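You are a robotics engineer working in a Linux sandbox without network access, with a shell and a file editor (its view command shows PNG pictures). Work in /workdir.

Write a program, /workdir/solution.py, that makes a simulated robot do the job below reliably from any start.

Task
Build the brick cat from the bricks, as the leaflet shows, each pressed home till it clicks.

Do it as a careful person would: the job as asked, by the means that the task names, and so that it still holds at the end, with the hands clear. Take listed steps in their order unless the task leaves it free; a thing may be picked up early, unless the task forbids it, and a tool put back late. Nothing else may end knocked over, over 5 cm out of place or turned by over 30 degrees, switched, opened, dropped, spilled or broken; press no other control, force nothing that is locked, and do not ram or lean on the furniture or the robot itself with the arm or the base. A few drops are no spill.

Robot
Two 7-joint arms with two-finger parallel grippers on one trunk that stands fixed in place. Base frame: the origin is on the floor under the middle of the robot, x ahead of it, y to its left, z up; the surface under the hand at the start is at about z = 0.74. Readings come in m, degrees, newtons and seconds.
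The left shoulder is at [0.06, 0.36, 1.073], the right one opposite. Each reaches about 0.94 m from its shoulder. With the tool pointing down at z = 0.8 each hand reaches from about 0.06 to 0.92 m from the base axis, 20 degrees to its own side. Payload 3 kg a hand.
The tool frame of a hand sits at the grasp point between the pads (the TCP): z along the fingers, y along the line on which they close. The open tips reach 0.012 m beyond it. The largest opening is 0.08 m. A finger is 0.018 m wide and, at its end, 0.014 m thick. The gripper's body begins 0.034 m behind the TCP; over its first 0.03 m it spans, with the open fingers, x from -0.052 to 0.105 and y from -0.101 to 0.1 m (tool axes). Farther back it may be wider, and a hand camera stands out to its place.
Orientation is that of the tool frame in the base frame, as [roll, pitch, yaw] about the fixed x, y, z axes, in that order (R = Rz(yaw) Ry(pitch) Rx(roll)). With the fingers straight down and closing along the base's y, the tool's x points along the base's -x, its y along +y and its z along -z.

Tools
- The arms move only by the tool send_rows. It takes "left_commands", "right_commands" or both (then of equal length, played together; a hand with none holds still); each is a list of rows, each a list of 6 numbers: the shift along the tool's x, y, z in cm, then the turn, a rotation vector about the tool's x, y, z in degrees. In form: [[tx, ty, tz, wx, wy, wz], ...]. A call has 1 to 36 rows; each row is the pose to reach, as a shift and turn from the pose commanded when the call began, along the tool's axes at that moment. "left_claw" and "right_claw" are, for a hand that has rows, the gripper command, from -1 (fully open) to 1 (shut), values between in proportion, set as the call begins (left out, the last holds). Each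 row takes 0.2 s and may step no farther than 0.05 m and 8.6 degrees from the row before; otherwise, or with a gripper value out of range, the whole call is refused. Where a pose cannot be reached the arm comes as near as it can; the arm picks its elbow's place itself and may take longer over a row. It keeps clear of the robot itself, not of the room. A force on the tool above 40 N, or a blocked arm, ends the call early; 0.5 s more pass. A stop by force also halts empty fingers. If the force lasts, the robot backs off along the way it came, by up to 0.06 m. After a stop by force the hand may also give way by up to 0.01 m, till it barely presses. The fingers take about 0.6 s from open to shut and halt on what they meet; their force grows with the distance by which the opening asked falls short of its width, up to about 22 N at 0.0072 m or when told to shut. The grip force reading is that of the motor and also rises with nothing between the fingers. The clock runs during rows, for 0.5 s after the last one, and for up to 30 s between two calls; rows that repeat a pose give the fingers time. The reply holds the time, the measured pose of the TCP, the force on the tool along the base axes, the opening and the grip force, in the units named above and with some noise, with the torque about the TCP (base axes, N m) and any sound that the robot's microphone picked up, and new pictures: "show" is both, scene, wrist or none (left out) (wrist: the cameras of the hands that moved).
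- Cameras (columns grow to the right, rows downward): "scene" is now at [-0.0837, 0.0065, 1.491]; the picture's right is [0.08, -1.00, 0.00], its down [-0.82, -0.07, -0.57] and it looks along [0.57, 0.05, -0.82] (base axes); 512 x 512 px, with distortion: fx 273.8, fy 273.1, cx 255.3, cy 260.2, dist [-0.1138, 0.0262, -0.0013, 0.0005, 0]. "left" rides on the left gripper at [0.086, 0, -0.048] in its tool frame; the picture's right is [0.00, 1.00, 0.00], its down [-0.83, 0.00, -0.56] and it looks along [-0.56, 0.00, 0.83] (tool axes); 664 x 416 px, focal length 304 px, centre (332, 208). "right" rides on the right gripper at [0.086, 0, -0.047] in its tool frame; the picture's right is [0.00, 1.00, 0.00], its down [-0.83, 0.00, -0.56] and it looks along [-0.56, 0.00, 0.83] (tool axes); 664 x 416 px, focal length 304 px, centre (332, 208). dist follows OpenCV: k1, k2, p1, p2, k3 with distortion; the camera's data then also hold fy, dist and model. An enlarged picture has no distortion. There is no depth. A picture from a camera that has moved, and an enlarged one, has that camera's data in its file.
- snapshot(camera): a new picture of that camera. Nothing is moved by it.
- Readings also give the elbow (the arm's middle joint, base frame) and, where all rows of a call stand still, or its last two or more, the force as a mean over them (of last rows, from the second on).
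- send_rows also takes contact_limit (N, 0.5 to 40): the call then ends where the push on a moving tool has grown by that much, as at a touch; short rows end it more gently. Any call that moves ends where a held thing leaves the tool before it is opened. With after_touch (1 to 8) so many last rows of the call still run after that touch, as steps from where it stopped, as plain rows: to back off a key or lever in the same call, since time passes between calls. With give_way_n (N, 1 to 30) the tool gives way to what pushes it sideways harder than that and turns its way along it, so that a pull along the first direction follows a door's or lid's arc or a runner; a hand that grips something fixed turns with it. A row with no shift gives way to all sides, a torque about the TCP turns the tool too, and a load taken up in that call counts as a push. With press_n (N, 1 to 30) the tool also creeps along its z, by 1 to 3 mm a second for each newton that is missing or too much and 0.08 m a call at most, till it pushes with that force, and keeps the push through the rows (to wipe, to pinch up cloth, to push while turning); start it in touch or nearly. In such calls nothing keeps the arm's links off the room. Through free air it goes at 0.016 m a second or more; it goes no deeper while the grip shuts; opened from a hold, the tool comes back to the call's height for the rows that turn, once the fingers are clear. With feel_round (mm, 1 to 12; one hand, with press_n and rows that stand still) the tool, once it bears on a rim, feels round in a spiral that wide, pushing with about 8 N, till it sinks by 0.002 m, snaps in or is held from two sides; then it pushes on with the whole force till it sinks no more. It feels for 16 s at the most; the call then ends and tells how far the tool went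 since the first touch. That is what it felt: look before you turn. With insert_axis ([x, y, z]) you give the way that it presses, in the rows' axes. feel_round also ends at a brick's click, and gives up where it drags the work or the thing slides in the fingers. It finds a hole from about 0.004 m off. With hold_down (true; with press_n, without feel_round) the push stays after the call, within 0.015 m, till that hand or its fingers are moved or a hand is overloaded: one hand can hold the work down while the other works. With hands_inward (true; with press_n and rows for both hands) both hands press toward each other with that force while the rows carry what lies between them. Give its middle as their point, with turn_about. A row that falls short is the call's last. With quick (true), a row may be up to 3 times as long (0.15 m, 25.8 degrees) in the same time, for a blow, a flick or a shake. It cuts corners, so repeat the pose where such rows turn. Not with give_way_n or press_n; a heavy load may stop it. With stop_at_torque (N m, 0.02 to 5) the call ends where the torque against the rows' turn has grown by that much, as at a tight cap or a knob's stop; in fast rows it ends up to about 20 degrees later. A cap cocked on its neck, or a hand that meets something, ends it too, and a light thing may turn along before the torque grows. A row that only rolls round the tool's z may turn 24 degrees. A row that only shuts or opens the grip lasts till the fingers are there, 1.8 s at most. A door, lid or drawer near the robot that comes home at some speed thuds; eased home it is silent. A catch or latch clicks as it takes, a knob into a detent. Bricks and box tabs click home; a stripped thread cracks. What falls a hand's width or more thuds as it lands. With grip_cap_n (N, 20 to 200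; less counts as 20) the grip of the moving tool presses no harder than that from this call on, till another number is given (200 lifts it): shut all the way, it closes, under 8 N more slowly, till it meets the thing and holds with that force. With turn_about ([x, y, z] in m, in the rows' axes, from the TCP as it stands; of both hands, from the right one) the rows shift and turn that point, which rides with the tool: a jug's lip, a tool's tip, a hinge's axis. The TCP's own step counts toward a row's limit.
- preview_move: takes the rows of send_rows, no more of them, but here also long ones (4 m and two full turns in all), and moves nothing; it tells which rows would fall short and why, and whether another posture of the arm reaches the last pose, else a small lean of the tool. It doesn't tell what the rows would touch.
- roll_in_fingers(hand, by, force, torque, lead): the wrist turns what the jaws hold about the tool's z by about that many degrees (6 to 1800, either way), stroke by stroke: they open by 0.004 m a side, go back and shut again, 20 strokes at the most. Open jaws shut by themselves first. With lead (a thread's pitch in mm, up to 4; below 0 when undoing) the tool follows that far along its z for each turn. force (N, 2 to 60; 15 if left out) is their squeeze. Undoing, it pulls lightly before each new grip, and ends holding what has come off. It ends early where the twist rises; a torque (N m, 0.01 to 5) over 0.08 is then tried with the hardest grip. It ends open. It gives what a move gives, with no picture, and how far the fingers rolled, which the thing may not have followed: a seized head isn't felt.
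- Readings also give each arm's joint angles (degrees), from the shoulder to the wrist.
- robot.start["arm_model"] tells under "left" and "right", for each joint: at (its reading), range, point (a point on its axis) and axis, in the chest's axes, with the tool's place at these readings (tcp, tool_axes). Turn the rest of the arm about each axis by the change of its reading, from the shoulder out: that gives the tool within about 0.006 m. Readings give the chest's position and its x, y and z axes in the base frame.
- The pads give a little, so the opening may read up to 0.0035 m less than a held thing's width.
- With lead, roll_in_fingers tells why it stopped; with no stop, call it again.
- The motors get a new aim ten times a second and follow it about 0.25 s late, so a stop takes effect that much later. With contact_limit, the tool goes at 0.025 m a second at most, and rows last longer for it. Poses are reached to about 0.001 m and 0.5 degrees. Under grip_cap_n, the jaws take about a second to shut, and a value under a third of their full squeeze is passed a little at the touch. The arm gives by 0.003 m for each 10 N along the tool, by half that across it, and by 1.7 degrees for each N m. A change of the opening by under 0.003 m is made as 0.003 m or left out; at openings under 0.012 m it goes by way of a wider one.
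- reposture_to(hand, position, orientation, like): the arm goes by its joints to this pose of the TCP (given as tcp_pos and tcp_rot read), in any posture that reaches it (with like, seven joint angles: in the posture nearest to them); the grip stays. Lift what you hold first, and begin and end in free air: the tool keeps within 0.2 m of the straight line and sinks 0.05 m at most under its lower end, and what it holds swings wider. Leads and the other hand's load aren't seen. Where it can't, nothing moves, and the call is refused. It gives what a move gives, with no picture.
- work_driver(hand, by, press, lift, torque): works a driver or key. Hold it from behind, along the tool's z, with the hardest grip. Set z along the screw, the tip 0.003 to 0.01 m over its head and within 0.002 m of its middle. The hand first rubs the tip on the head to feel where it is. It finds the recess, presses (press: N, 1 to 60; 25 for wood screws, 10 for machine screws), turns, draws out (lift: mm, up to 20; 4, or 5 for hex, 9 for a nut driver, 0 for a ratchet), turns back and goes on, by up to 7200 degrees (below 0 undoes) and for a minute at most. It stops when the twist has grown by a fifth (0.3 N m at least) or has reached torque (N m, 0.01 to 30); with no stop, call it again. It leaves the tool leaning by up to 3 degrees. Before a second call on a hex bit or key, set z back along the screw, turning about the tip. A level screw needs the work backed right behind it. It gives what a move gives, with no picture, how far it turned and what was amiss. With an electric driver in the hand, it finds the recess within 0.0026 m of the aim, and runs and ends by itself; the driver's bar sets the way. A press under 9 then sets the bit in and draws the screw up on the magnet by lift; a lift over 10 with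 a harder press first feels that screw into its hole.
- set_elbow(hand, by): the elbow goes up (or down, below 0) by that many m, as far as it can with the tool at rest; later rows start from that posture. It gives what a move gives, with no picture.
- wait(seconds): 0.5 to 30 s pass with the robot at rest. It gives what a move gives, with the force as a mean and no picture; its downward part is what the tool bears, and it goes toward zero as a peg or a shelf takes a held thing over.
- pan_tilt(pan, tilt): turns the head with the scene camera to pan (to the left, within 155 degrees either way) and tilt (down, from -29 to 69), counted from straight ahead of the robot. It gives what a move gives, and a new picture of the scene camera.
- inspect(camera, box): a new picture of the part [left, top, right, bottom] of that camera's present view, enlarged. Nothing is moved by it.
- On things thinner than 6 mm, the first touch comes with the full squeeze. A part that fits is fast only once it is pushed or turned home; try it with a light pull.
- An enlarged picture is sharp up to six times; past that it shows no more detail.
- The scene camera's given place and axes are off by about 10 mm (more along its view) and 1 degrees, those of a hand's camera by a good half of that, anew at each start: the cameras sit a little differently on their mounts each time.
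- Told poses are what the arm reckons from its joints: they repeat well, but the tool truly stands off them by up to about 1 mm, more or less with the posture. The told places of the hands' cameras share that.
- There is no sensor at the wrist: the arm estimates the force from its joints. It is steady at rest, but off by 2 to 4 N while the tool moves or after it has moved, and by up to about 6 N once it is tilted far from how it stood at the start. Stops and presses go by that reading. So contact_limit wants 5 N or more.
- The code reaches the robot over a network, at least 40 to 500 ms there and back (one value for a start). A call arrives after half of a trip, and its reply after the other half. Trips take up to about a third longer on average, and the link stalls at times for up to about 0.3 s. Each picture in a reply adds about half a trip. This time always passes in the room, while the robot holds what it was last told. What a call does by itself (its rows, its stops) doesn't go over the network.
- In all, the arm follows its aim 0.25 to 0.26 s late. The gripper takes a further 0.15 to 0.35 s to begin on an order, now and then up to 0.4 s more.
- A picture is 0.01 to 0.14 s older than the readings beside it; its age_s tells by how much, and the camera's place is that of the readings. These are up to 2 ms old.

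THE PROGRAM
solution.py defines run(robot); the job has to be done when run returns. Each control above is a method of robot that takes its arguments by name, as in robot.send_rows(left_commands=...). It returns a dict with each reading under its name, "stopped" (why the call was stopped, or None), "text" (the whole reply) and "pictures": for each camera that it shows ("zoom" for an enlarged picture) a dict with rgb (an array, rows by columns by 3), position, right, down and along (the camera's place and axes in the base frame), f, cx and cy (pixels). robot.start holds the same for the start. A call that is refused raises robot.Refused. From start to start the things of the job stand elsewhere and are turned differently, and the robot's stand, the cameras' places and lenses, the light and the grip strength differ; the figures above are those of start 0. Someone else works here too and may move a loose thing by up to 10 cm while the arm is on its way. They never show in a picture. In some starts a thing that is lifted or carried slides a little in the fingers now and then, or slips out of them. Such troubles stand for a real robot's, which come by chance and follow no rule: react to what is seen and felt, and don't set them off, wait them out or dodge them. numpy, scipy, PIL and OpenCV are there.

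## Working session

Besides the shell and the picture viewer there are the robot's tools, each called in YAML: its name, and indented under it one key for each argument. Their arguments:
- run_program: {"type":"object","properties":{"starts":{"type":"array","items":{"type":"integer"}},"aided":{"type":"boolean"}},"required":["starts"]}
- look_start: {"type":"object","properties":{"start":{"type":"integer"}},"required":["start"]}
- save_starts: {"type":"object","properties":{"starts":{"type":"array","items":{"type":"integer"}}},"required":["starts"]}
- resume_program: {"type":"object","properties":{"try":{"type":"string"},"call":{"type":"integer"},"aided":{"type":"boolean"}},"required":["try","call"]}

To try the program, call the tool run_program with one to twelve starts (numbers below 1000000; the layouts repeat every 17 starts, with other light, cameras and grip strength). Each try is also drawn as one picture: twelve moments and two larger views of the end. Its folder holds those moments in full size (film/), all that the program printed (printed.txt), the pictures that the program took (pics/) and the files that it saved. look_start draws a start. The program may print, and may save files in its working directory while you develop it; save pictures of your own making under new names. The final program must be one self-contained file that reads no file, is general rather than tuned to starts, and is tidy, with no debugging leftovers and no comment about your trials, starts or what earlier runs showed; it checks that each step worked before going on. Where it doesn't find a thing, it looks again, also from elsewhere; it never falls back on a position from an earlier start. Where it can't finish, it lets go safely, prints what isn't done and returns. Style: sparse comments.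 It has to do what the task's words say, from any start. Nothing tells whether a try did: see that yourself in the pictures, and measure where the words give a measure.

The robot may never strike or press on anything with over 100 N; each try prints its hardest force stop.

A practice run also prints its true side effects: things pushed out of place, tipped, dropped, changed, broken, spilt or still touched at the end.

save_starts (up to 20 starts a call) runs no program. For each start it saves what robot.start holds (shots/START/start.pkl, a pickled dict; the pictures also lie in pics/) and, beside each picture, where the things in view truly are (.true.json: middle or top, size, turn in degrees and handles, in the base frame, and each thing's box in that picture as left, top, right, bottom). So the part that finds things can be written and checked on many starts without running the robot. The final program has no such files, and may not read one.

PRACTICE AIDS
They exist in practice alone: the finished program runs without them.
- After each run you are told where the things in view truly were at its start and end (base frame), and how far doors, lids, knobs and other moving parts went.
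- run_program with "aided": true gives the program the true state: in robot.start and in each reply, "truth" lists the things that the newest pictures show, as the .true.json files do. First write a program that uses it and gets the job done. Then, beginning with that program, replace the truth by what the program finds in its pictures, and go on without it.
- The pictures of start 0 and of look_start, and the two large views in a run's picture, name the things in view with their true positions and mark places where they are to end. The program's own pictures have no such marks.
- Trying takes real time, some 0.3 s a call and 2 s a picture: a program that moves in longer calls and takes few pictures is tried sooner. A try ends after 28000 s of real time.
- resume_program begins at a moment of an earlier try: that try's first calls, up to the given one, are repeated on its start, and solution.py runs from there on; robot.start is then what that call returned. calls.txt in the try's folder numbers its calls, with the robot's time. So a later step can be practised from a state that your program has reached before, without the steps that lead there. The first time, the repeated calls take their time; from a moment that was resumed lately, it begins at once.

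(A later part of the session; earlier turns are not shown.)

```bash
cd /workdir && ls && wc -l src/*.py && cat mk.sh cont.sh
```

```text
colstat.py
cont.sh
dev.py
ed.py
exp
fake.py
leaflets.json
lg.sh
lib.py
mk.sh
mosaic.py
pics
ps.py
runs
sheet.py
shots
solution.py
src
start0
t1.py
t10.py
t11.py
t12.py
t13.py
t14.py
t15.py
t16.py
t17.py
t18.py
t19.py
t2.py
t20.py
t21.py
t22.py
t23.py
t24.py
t3.py
t4.py
t5.py
t6.py
t7.py
t8.py
t9.py
tab.py
tp.py
   79 src/a_head.py
  187 src/b_parts.py
  165 src/c_view.py
  370 src/d_find.py
  137 src/e_arm.py
  209 src/f_plan.py
  195 src/g_table.py
  445 src/h_build.py
 1787 total
cd /workdir; cat src/*.py exp/tail.py exp/watch.py exp/${1:-full}.py ${2:+exp/$2.py} > solution.py
# cont.sh RUN STEPS CALLS [python]
cd /workdir; sh mk.sh cont; printf "RUN, STEPS, CALLS = '$1', $2, $3\n$4\n" >> solution.py
```

```bash
cd /workdir && cat src/a_head.py src/b_parts.py src/c_view.py
```

```text
"""Builds the brick cat of the leaflet with two arms and their hand cameras."""
import contextlib
import functools
import itertools
from dataclasses import dataclass

import cv2
import numpy as np
from scipy.ndimage import gaussian_filter
from scipy.optimize import least_squares
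from scipy.spatial import ConvexHull
from scipy.spatial.transform import Rotation

MM = 1e-3
UP = np.array([0.0, 0.0, 1.0])
SIDE = {"left": 1, "right": -1}


# ---------------------------------------------------------------- frames

def rotation(vector):
    """Rotation matrix of a rotation vector in degrees."""
    return cv2.Rodrigues(np.radians(np.asarray(vector, float)))[0]


def turn_of(matrix):
    return Rotation.from_matrix(matrix[:3, :3]).as_rotvec(degrees=True)


def frame(place=(0, 0, 0), axes=np.eye(3)):
    out = np.eye(4)
    out[:3, :3], out[:3, 3] = axes, place
    return out


def flat(x, y, z, yaw=0.0):
    return frame((x, y, z), rotation((0, 0, yaw)))


def nudge(step):
    """Frame of a shift in mm and a turn in degrees."""
    return frame(np.asarray(step[:3]) * MM, rotation(step[3:]))


def inverse(pose):
    return frame(-pose[:3, :3].T @ pose[:3, 3], pose[:3, :3].T)


def apply(pose, points):
    return np.asarray(points) @ pose[:3, :3].T + pose[:3, 3]


def shifted(pose, by):
    return frame(pose[:3, 3] + by, pose[:3, :3])


def raised(pose, height):
    return shifted(pose, height * UP)


def backed(tool, distance):
    return tool @ frame((0, 0, -distance))


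def yaw_of(pose):
    return float(np.degrees(np.arctan2(pose[1, 0], pose[0, 0])))


def wrap(angle, period=360.0):
    return (angle + period / 2) % period - period / 2


def norm(vector):
    return float(np.linalg.norm(vector))


def tool_axes(heading, lean=0.0):
    """Fingers down, the camera looking toward the heading; a lean swings the tips that way."""
    return rotation((0, 0, heading)) @ rotation((0, -lean, 0)) @ np.diag([-1.0, 1.0, -1.0])


# ---------------------------------------------------------------- parts and leaflet

PITCH, BRICK, PLATE = 16 * MM, 19.2 * MM, 6.4 * MM
PLAY = 0.25 * MM
STUD_HEIGHT, STUD_RADIUS, STUD_BORE = 4.2 * MM, 4.6 * MM, 2.9 * MM
SLOPE_LIP, WALL = 7 * MM, 3 * MM
TUBE_RADII, PIN_RADII = (6.6 * MM, 4.6 * MM), (3.2 * MM,)


class Solid:
    """A convex body, given by its corners."""

    def __init__(self, corners):
        self.corners = np.array(corners, float)
        planes = ConvexHull(self.corners).equations
        self.planes = planes[np.unique(planes.round(5) + 0.0, axis=0, return_index=True)[1]]

    def distance(self, points):
        """At most the distance of each point from the body; below zero inside it."""
        return (points @ self.planes[:, :3].T + self.planes[:, 3]).max(axis=-1)

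    def hides(self, points, eye, margin=-0.2 * MM):
        height = points @ self.planes[:, :3].T + self.planes[:, 3] - margin
        rate = (eye - points) @ self.planes[:, :3].T
        crossing = -height / np.where(np.abs(rate) < 1e-12, 1e-12, rate)
        enter = np.where(rate < -1e-12, crossing, 0).max(axis=1)
        leave = np.where(rate >= -1e-12, crossing, 1).min(axis=1)
        return enter < leave

    def edges(self):
        on = np.abs(self.corners @ self.planes[:, :3].T + self.planes[:, 3]) < 1e-6
        return [(self.corners[i], self.corners[j])
                for i, j in itertools.combinations(range(len(on)), 2) if (on[i] & on[j]).sum() >= 2]


def box(xs, ys, zs):
    return Solid(list(itertools.product(xs, ys, zs)))


def cells(length, width):
    return np.array(list(itertools.product(*(np.arange(count) - (count - 1) / 2 for count in (length, width)))))


def outline(edges, centres=(), z=0.0, radii=(), spacing=1.6 * MM):
    """Points on straight edges and on level circles, with the edges' directions."""
    points, ways = [], []
    for a, b in edges:
        count = max(2, round(norm(b - a) / spacing))
        points.append(a + np.outer((np.arange(count) + 0.5) / count, b - a))
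        ways.append(np.tile((b - a) / norm(b - a), (count, 1)))
    angle = (np.arange(15) + 0.5) * 2 * np.pi / 15
    out = np.c_[np.cos(angle), np.sin(angle), 0 * angle]
    for radius, centre in itertools.product(radii, centres):
        points.append(np.r_[centre, z] + radius * out)
        ways.append(np.cross(UP, out))
    return np.vstack(points), np.vstack(ways)


class Shape:
    """A kind of part. Its frame lies in the middle of its underside, x along its length."""

    def __init__(self, name, colour, length, width, height, studs=True, sloped=False):
        self.name, self.colour, self.height, self.sloped = name, colour, height, sloped
        self.mould = (length, width, height, sloped)
        self.size = np.array([length * PITCH - 2 * PLAY, width * PITCH - 2 * PLAY, height])
        self.period = 360 if sloped else 90 if length == width else 180
        x, y = self.size[:2] / 2
        top = [(-x, height), (0, height), (x, SLOPE_LIP)] if sloped else [(-x, height), (x, height)]
        self.solid = Solid([(a, b, c) for a, c in top + [(-x, 0), (x, 0)] for b in (-y, y)])
        self.studs = PITCH * cells(length, width)[:0 if not studs else 1 if sloped else None]
        self.top = height + STUD_HEIGHT * studs
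        self.hull = Solid(np.vstack([self.solid.corners] + [
            box(a + STUD_RADIUS * np.array([-1, 1]), b + STUD_RADIUS * np.array([-1, 1]), [height, self.top]).corners
            for a, b in self.studs]))
        self.points, self.ways = outline(self.solid.edges(), self.studs, self.top, (STUD_RADIUS, STUD_BORE))
        rim = [np.array([i * (x - WALL), j * (y - WALL), 0]) for i, j in ((1, 1), (-1, 1), (-1, -1), (1, -1), (1, 1))]
        tubes = PITCH * cells(length - 1, max(width - 1, 1))
        self.underside = outline(itertools.pairwise(rim), tubes, 0, TUBE_RADII if width > 1 else PIN_RADII)
        self.middle = np.array([0, 0, self.top / 2])
        self.skin = np.vstack([self.solid.corners, self.points[::2]])
        grid = itertools.product(*(np.arange(-a + 4 * MM, a, 7.8 * MM) for a in (x, y)), (3 * MM, height - 3 * MM))
        self.inner = np.array([point for point in grid if self.solid.distance(np.array(point)) < -2 * MM])

    def edges_for(self, eye):
        """Edge points and their directions, with the underside and the studs' profiles where the eye sees them."""
        edges = [(self.points, self.ways)] + [self.underside] * bool(eye[2] < 0)
        if abs(eye[2]) < 0.4 * norm(eye[:2]) and len(self.studs):
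            near = (STUD_RADIUS + 0.35 * MM) * np.r_[eye[:2], 0] / norm(eye[:2])
            side, rise = np.cross(UP, near), STUD_HEIGHT * UP
            lines = [(side, side + rise), (-side, rise - side), (near + rise - 0.6 * side, near + rise + 0.6 * side)]
            edges.append(outline((np.r_[stud, self.height] + line for stud in self.studs for line in lines)))
        return map(np.vstack, zip(*edges))

    def hides(self, points, eye):
        hidden = self.solid.hides(points, eye)
        if len(self.studs):
            ray = eye - points
            rise = np.where(np.abs(ray[:, 2]) < 1e-9, 1e-9, ray[:, 2])
            ends = (np.array([[self.height], [self.top - 0.1 * MM]]) - points[:, 2]) / rise
            first, last = np.clip(np.sort(ends, axis=0), 0, 1)[:, :, None]
            offset = self.studs - points[:, None, :2]
            level = ray[:, None, :2]
            nearest = np.clip((offset * level).sum(2) / ((level ** 2).sum(2) + 1e-12), first, last)
            miss = np.linalg.norm(offset - nearest[:, :, None] * level, axis=2)
            hidden |= ((miss < STUD_RADIUS + 0.3 * MM) & (last > first)).any(axis=1)
        return hidden


BASE = Shape("green base plate", "green", 8, 4, PLATE)
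WHITE_2X2 = Shape("white 2x2 brick", "white", 2, 2, BRICK)
WHITE_1X2 = Shape("white 1x2 brick", "white", 2, 1, BRICK)
ORANGE_2X6 = Shape("orange 2x6 brick", "orange", 6, 2, BRICK)
ORANGE_2X4 = Shape("orange 2x4 brick", "orange", 4, 2, BRICK)
ORANGE_2X3 = Shape("orange 2x3 brick", "orange", 3, 2, BRICK)
RED_PLATE = Shape("red 2x2 plate", "red", 2, 2, PLATE)
BROWN_1X2 = Shape("brown 1x2 brick", "brown", 2, 1, BRICK)
BROWN_SLOPE = Shape("brown sloped brick", "brown", 2, 1, BRICK, sloped=True)
PINK_TILE = Shape("pink tile", "pink", 2, 1, PLATE, studs=False)

LOOSE_SHAPES = [WHITE_2X2, WHITE_1X2, ORANGE_2X6, ORANGE_2X4, ORANGE_2X3, RED_PLATE, BROWN_1X2, BROWN_SLOPE, PINK_TILE]
TWINS = {False: WHITE_1X2, True: BROWN_1X2}

# The leaflet's steps: studs toward the nose and sideways from the plate's middle, height in plates, turn.
CAT = [(shape, flat(ahead * PITCH, aside * PITCH, level * PLATE, turn)) for shape, ahead, aside, level, turn in (
    (WHITE_2X2, 2, 0, 1, 0), (WHITE_2X2, -2, 0, 1, 0),
    (ORANGE_2X6, 0, 0, 4, 0),
    (ORANGE_2X4, -1, 0, 7, 0), (WHITE_2X2, 2, 0, 7, 0),
    (RED_PLATE, 2, 0, 10, 0),
    (BROWN_1X2, -2.5, 0, 10, 90),
    (ORANGE_2X3, 2.5, 0, 11, 0), (WHITE_1X2, -2.5, 0, 13, 90),
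    (ORANGE_2X4, 2, 0, 14, 90),
    (PINK_TILE, 3.5, 0, 14, 90),
    (BROWN_SLOPE, 2, 1.5, 17, 0), (BROWN_SLOPE, 2, -1.5, 17, 0))]

LEAFLET_WIDTH, LEAFLET_DEPTH, LEAFLET_HEIGHT = 0.42, 0.193, 0.265


class Leaflet:
    """The folded card. Its printed face leans back from y = 0 and shows a grid of pictures."""

    def __init__(self):
        half, ridge = LEAFLET_WIDTH / 2, np.array([0, LEAFLET_DEPTH / 2, LEAFLET_HEIGHT])
        self.hull = Solid([(x, y, z) for x in (-half, half) for _, y, z in (0 * ridge, ridge, (0, LEAFLET_DEPTH, 0))])
        self.hides = self.hull.hides

        def at(across, up):
            return np.array([across * half, 0, 0]) + up * ridge
        lines = [(at(a, 0), at(a, 1)) for a in (-1, 1)] + [(at(-1, u), at(1, u)) for u in (0, 1)]
        lines += [(at(a, 0.03), at(a, 0.89)) for a in (-0.48, 0, 0.48)]
        lines += [(at(-0.96, u), at(0.96, u)) for u in (0.03, 0.325, 0.61, 0.895)]
        self.points, self.ways = outline(lines, spacing=6 * MM)
        self.skin = np.array([at(a, u) for a in np.linspace(-1, 1, 61) for u in np.linspace(0, 1, 41)])
        self.skin[:, 1] -= 5 * MM
        self.inner, self.colour = self.hull.corners, None

    def edges_for(self, _eye):
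        return self.points, self.ways


LEAFLET = Leaflet()

TIP = 12 * MM


HAND = [Solid([(x * side, y, z) for side in (-1, 1) for y in (-0.102, 0.102) for x, z in ((0.025, -0.034), (0.033, -0.1))]),
        box((-0.052, 0), (-0.02, 0.02), (-0.1, -0.036)),
        box((0, 0.105), (-0.024, 0.024), (-0.1, -0.034)),
        box((-0.07, 0.07), (-0.102, 0.102), (-0.3, -0.1))]


@functools.cache
def _finger_solids(opening, grow):
    solids = []
    for side in (-1, 1):
        def level(z, half, inner, outer):
            return [(x * (half + grow) * MM, side * (opening / 2 + y) * MM, z * MM)
                    for x in (-1, 1) for y in (inner, outer + grow)]
        solids.append(Solid(level(TIP / MM + grow, 9, 0, 14) + level(-7, 9, 0, 17)))
        solids.append(Solid(level(-6, 9.5, 4, 18) + level(-34, 11, 6, 30)))
    return solids


def finger_solids(opening, grow=0.0):
    """Pads and shanks of both fingers in the tool frame, grown on all but their gripping side."""
    return _finger_solids(round(opening / MM), grow / MM)


# ---------------------------------------------------------------- pictures and model fitting

def told_camera(picture):
    axes = np.c_[picture["right"], picture["down"], picture["along"]]
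    return frame(picture["position"], Rotation.from_matrix(axes).as_matrix())


class View:
    """One picture of a hand's camera, with the pose of that hand and the fingers that stand in view."""

    def __init__(self, picture, tool, mount, opening):
        self.tool, self.camera = tool, tool @ mount
        self.fingers = [(solid, tool) for solid in finger_solids(opening, 1.5 * MM)]
        self.focal, self.centre = picture["f"], np.array([picture["cx"], picture["cy"]]) - 0.5
        self.rgb = np.asarray(picture["rgb"], np.float32)
        self.size = np.array(self.rgb.shape[1::-1])
        self.smooth = cv2.GaussianBlur(self.rgb, (0, 0), 0.7)
        self._edge_maps = {}

    def colours(self):
        return colour_masks(self)

    def pixels(self, local):
        """Pixels of points given in the camera's own frame."""
        return local[..., :2] / np.maximum(local[..., 2:], 5 * MM) * self.focal + self.centre

    def project(self, points):
        return self.pixels(apply(inverse(self.camera), points))

    def inside(self, pixels, border=3):
        return ((pixels >= border) & (pixels < self.size - border)).all(axis=-1)

    def hidden(self, points, blockers):
        hidden = np.zeros(len(points), bool)
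        for shape, at in itertools.chain(blockers, self.fingers):
            back = inverse(at)
            hidden[~hidden] = shape.hides(apply(back, points[~hidden]), apply(back, self.camera[:3, 3]))
        return hidden

    def on_level(self, pixels, z):
        rays = np.c_[(np.atleast_2d(pixels) - self.centre) / self.focal, np.ones(len(np.atleast_2d(pixels)))]
        rays = rays @ self.camera[:3, :3].T
        return self.camera[:3, 3] + rays * (z - self.camera[2, 3]) / np.minimum(rays[:, 2:], -1e-3)

    def normals(self, local, ways):
        run = self.pixels(local + 0.1 * MM * ways) - self.pixels(local)
        run /= np.linalg.norm(run, axis=-1, keepdims=True) + 1e-12
        return np.stack([-run[..., 1], run[..., 0]], axis=-1)

    def edge_map(self, spread):
        """Edge strength, levelled against the local contrast, with twice the edge's angle as its phase."""
        spread = round(2 ** (round(2 * np.log2(max(spread, 0.5))) / 2), 2)
        if spread not in self._edge_maps:
            image = cv2.GaussianBlur(self.smooth, (0, 0), max(0.3, 0.3 * spread))
            gx, gy = (cv2.Scharr(image, cv2.CV_32F, *order) / 32 for order in ((1, 0), (0, 1)))
            power = (gx * gx + gy * gy).sum(axis=2)
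            level = 0.5 * power + cv2.GaussianBlur(power, (0, 0), 2 + spread) + 2.5 * np.median(power) + 0.5
            parts = np.dstack([(gx * gx - gy * gy).sum(axis=2) / level, 2 * (gx * gy).sum(axis=2) / level])
            parts = cv2.GaussianBlur(parts, (0, 0), 0.6 * spread)
            parts[[0, -1]] = parts[:, [0, -1]] = 0
            self._edge_maps[spread] = parts[..., 0] + 1j * parts[..., 1]
        return self._edge_maps[spread]

    def support(self, local, normals, spread):
        """How well the picture's edges bear out each model point, from about -1 to 1."""
        at = np.clip(np.rint(self.pixels(local)), 0, self.size - 1).astype(int)
        phase = (normals[..., 0] - 1j * normals[..., 1]) ** 2
        return (self.edge_map(spread)[at[..., 1], at[..., 0]] * phase).real

    def find_edges(self, pixels, normals, reach):
        """The offset along each normal to the likeliest edge, and how distinct that edge is."""
        steps = np.arange(-np.ceil(2.5 * reach) - 2, np.ceil(2.5 * reach) + 2.1, 0.5, dtype=np.float32)
        profile = 0
        for aside in (-1.2, 0, 1.2):
            at = (pixels + aside * normals[:, ::-1] * (1, -1))[:, None] + steps[:, None] * normals[:, None]
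            profile = profile + cv2.remap(self.smooth, at.astype(np.float32), None, cv2.INTER_LINEAR,
                                          borderMode=cv2.BORDER_REPLICATE) / 3
        slope = np.linalg.norm(profile[:, 2:] - profile[:, :-2], axis=2)
        mid, before, after, steps = slope[:, 1:-1], slope[:, :-2], slope[:, 2:], steps[2:-2]
        strength = mid / (mid + 0.5 * mid.max(axis=1, keepdims=True) + 4)
        merit = strength * np.exp(-0.5 * (steps / reach) ** 2) * ((mid >= before) & (mid > after))
        best = (np.arange(len(mid)), merit.argmax(axis=1))
        bend = np.minimum(before[best] - 2 * mid[best] + after[best], -1e-6)
        offset = steps[best[1]] + 0.5 * np.clip(0.5 * (before[best] - after[best]) / bend, -0.5, 0.5)
        return offset, (merit[best] > 0) * mid[best] ** 2 / (mid[best] ** 2 + 36)


class Sighting:
    """The edges of a body that one picture should show. Bodies are lists of (shape, pose)."""

    def __init__(self, view, body, pose, blockers=()):
        self.view = view
        eye = view.camera[:3, 3]
        edges = [(at, *shape.edges_for(apply(inverse(pose @ at), eye))) for shape, at in body]
        points = np.vstack([apply(at, points) for at, points, _ in edges])
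        ways = np.vstack([ways @ at[:3, :3].T for at, _, ways in edges])
        world = apply(pose, points)
        seen = view.inside(view.project(world))
        seen[seen] = ~view.hidden(world[seen], [(shape, pose @ at) for shape, at in body] + list(blockers))
        self.points, self.ways = points[seen], ways[seen]
        self.scale = view.focal * MM / max(norm(world[seen].mean(axis=0) - eye), 0.02) if seen.any() else 1.0

    def scores(self, poses, spread, most=None):
        """Mean edge support for each of many poses of the body in the base frame; spread in mm."""
        if not len(self.points):
            return np.zeros(len(poses))
        pick = np.linspace(0, len(self.points) - 1, min(most or len(self.points), len(self.points))).astype(int)
        points, ways = self.points[pick].astype(np.float32), self.ways[pick].astype(np.float32)
        poses = (inverse(self.view.camera) @ np.asarray(poses)).astype(np.float32)
        out = []
        for chunk in np.array_split(poses, len(poses) // 500 + 1):
            axes = chunk[:, :3, :3].transpose(0, 2, 1)
            local = points @ axes + chunk[:, None, :3, 3]
            normals = self.view.normals(local, ways @ axes)
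            out.append(self.view.support(local, normals, spread * self.scale).mean(axis=1))
        return np.concatenate(out)

    def score(self, pose):
        return float(self.scores([pose], 0.25)[0])


def fit(sightings, placer, sigmas, reaches=(0.9, 0.6, 0.4, 0.3, 0.2, 0.2)):
    """Moves models onto the pictures' edges.

    placer(x) gives each sighting's body in its camera's frame, sigmas how far each x may stray
    from zero, and reaches how far (mm) each round searches. Returns x and its standard errors.
    """
    sigmas = np.asarray(sigmas, float)
    x, normal = np.zeros(len(sigmas)), np.diag(sigmas ** -2.0)
    for reach in reaches:
        poses = placer(x)
        varied = [placer(x + 0.01 * unit) for unit in np.eye(len(x))]
        normal, pull = np.diag(sigmas ** -2.0), -x / sigmas ** 2
        for i, sight in enumerate(sightings):
            if len(sight.points) < 5:
                continue
            view, local = sight.view, apply(poses[i], sight.points)
            pixels, normals = view.pixels(local), view.normals(local, sight.ways @ poses[i][:3, :3].T)
            within = max(reach * sight.scale, 0.8)
            offset, weight = view.find_edges(pixels, normals, within)
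            weight = weight * view.inside(pixels) / (1 + (offset / within) ** 2) ** 2
            weight /= 1.0 + (0.3 * sight.scale) ** 2
            rates = np.stack([((view.pixels(apply(other[i], sight.points)) - pixels) * normals).sum(axis=1)
                              for other in varied], axis=1) / 0.01
            normal += rates.T @ (rates * weight[:, None])
            pull += rates.T @ (offset * weight)
        x += np.linalg.solve(normal, pull)
    return x, np.sqrt(np.diag(np.linalg.inv(normal)))


def spread_of(*ranges):
    """All combinations of the values from -limit to limit, for each (limit, step)."""
    axes = [np.arange(-round(limit / step), round(limit / step) + 1.0) * step for limit, step in ranges]
    return np.stack(np.meshgrid(*axes, indexing="ij"), axis=-1).reshape(-1, len(axes))


def slid(pose, moves):
    """The pose slid by each row of (x mm, y mm, z mm, yaw) along the base axes."""
    out = np.tile(pose, (len(moves), 1, 1))
    out[:, :3, :3] = Rotation.from_euler("z", moves[:, 3:], degrees=True).as_matrix() @ pose[:3, :3]
    out[:, :3, 3] += moves[:, :3] * MM
    return out
```

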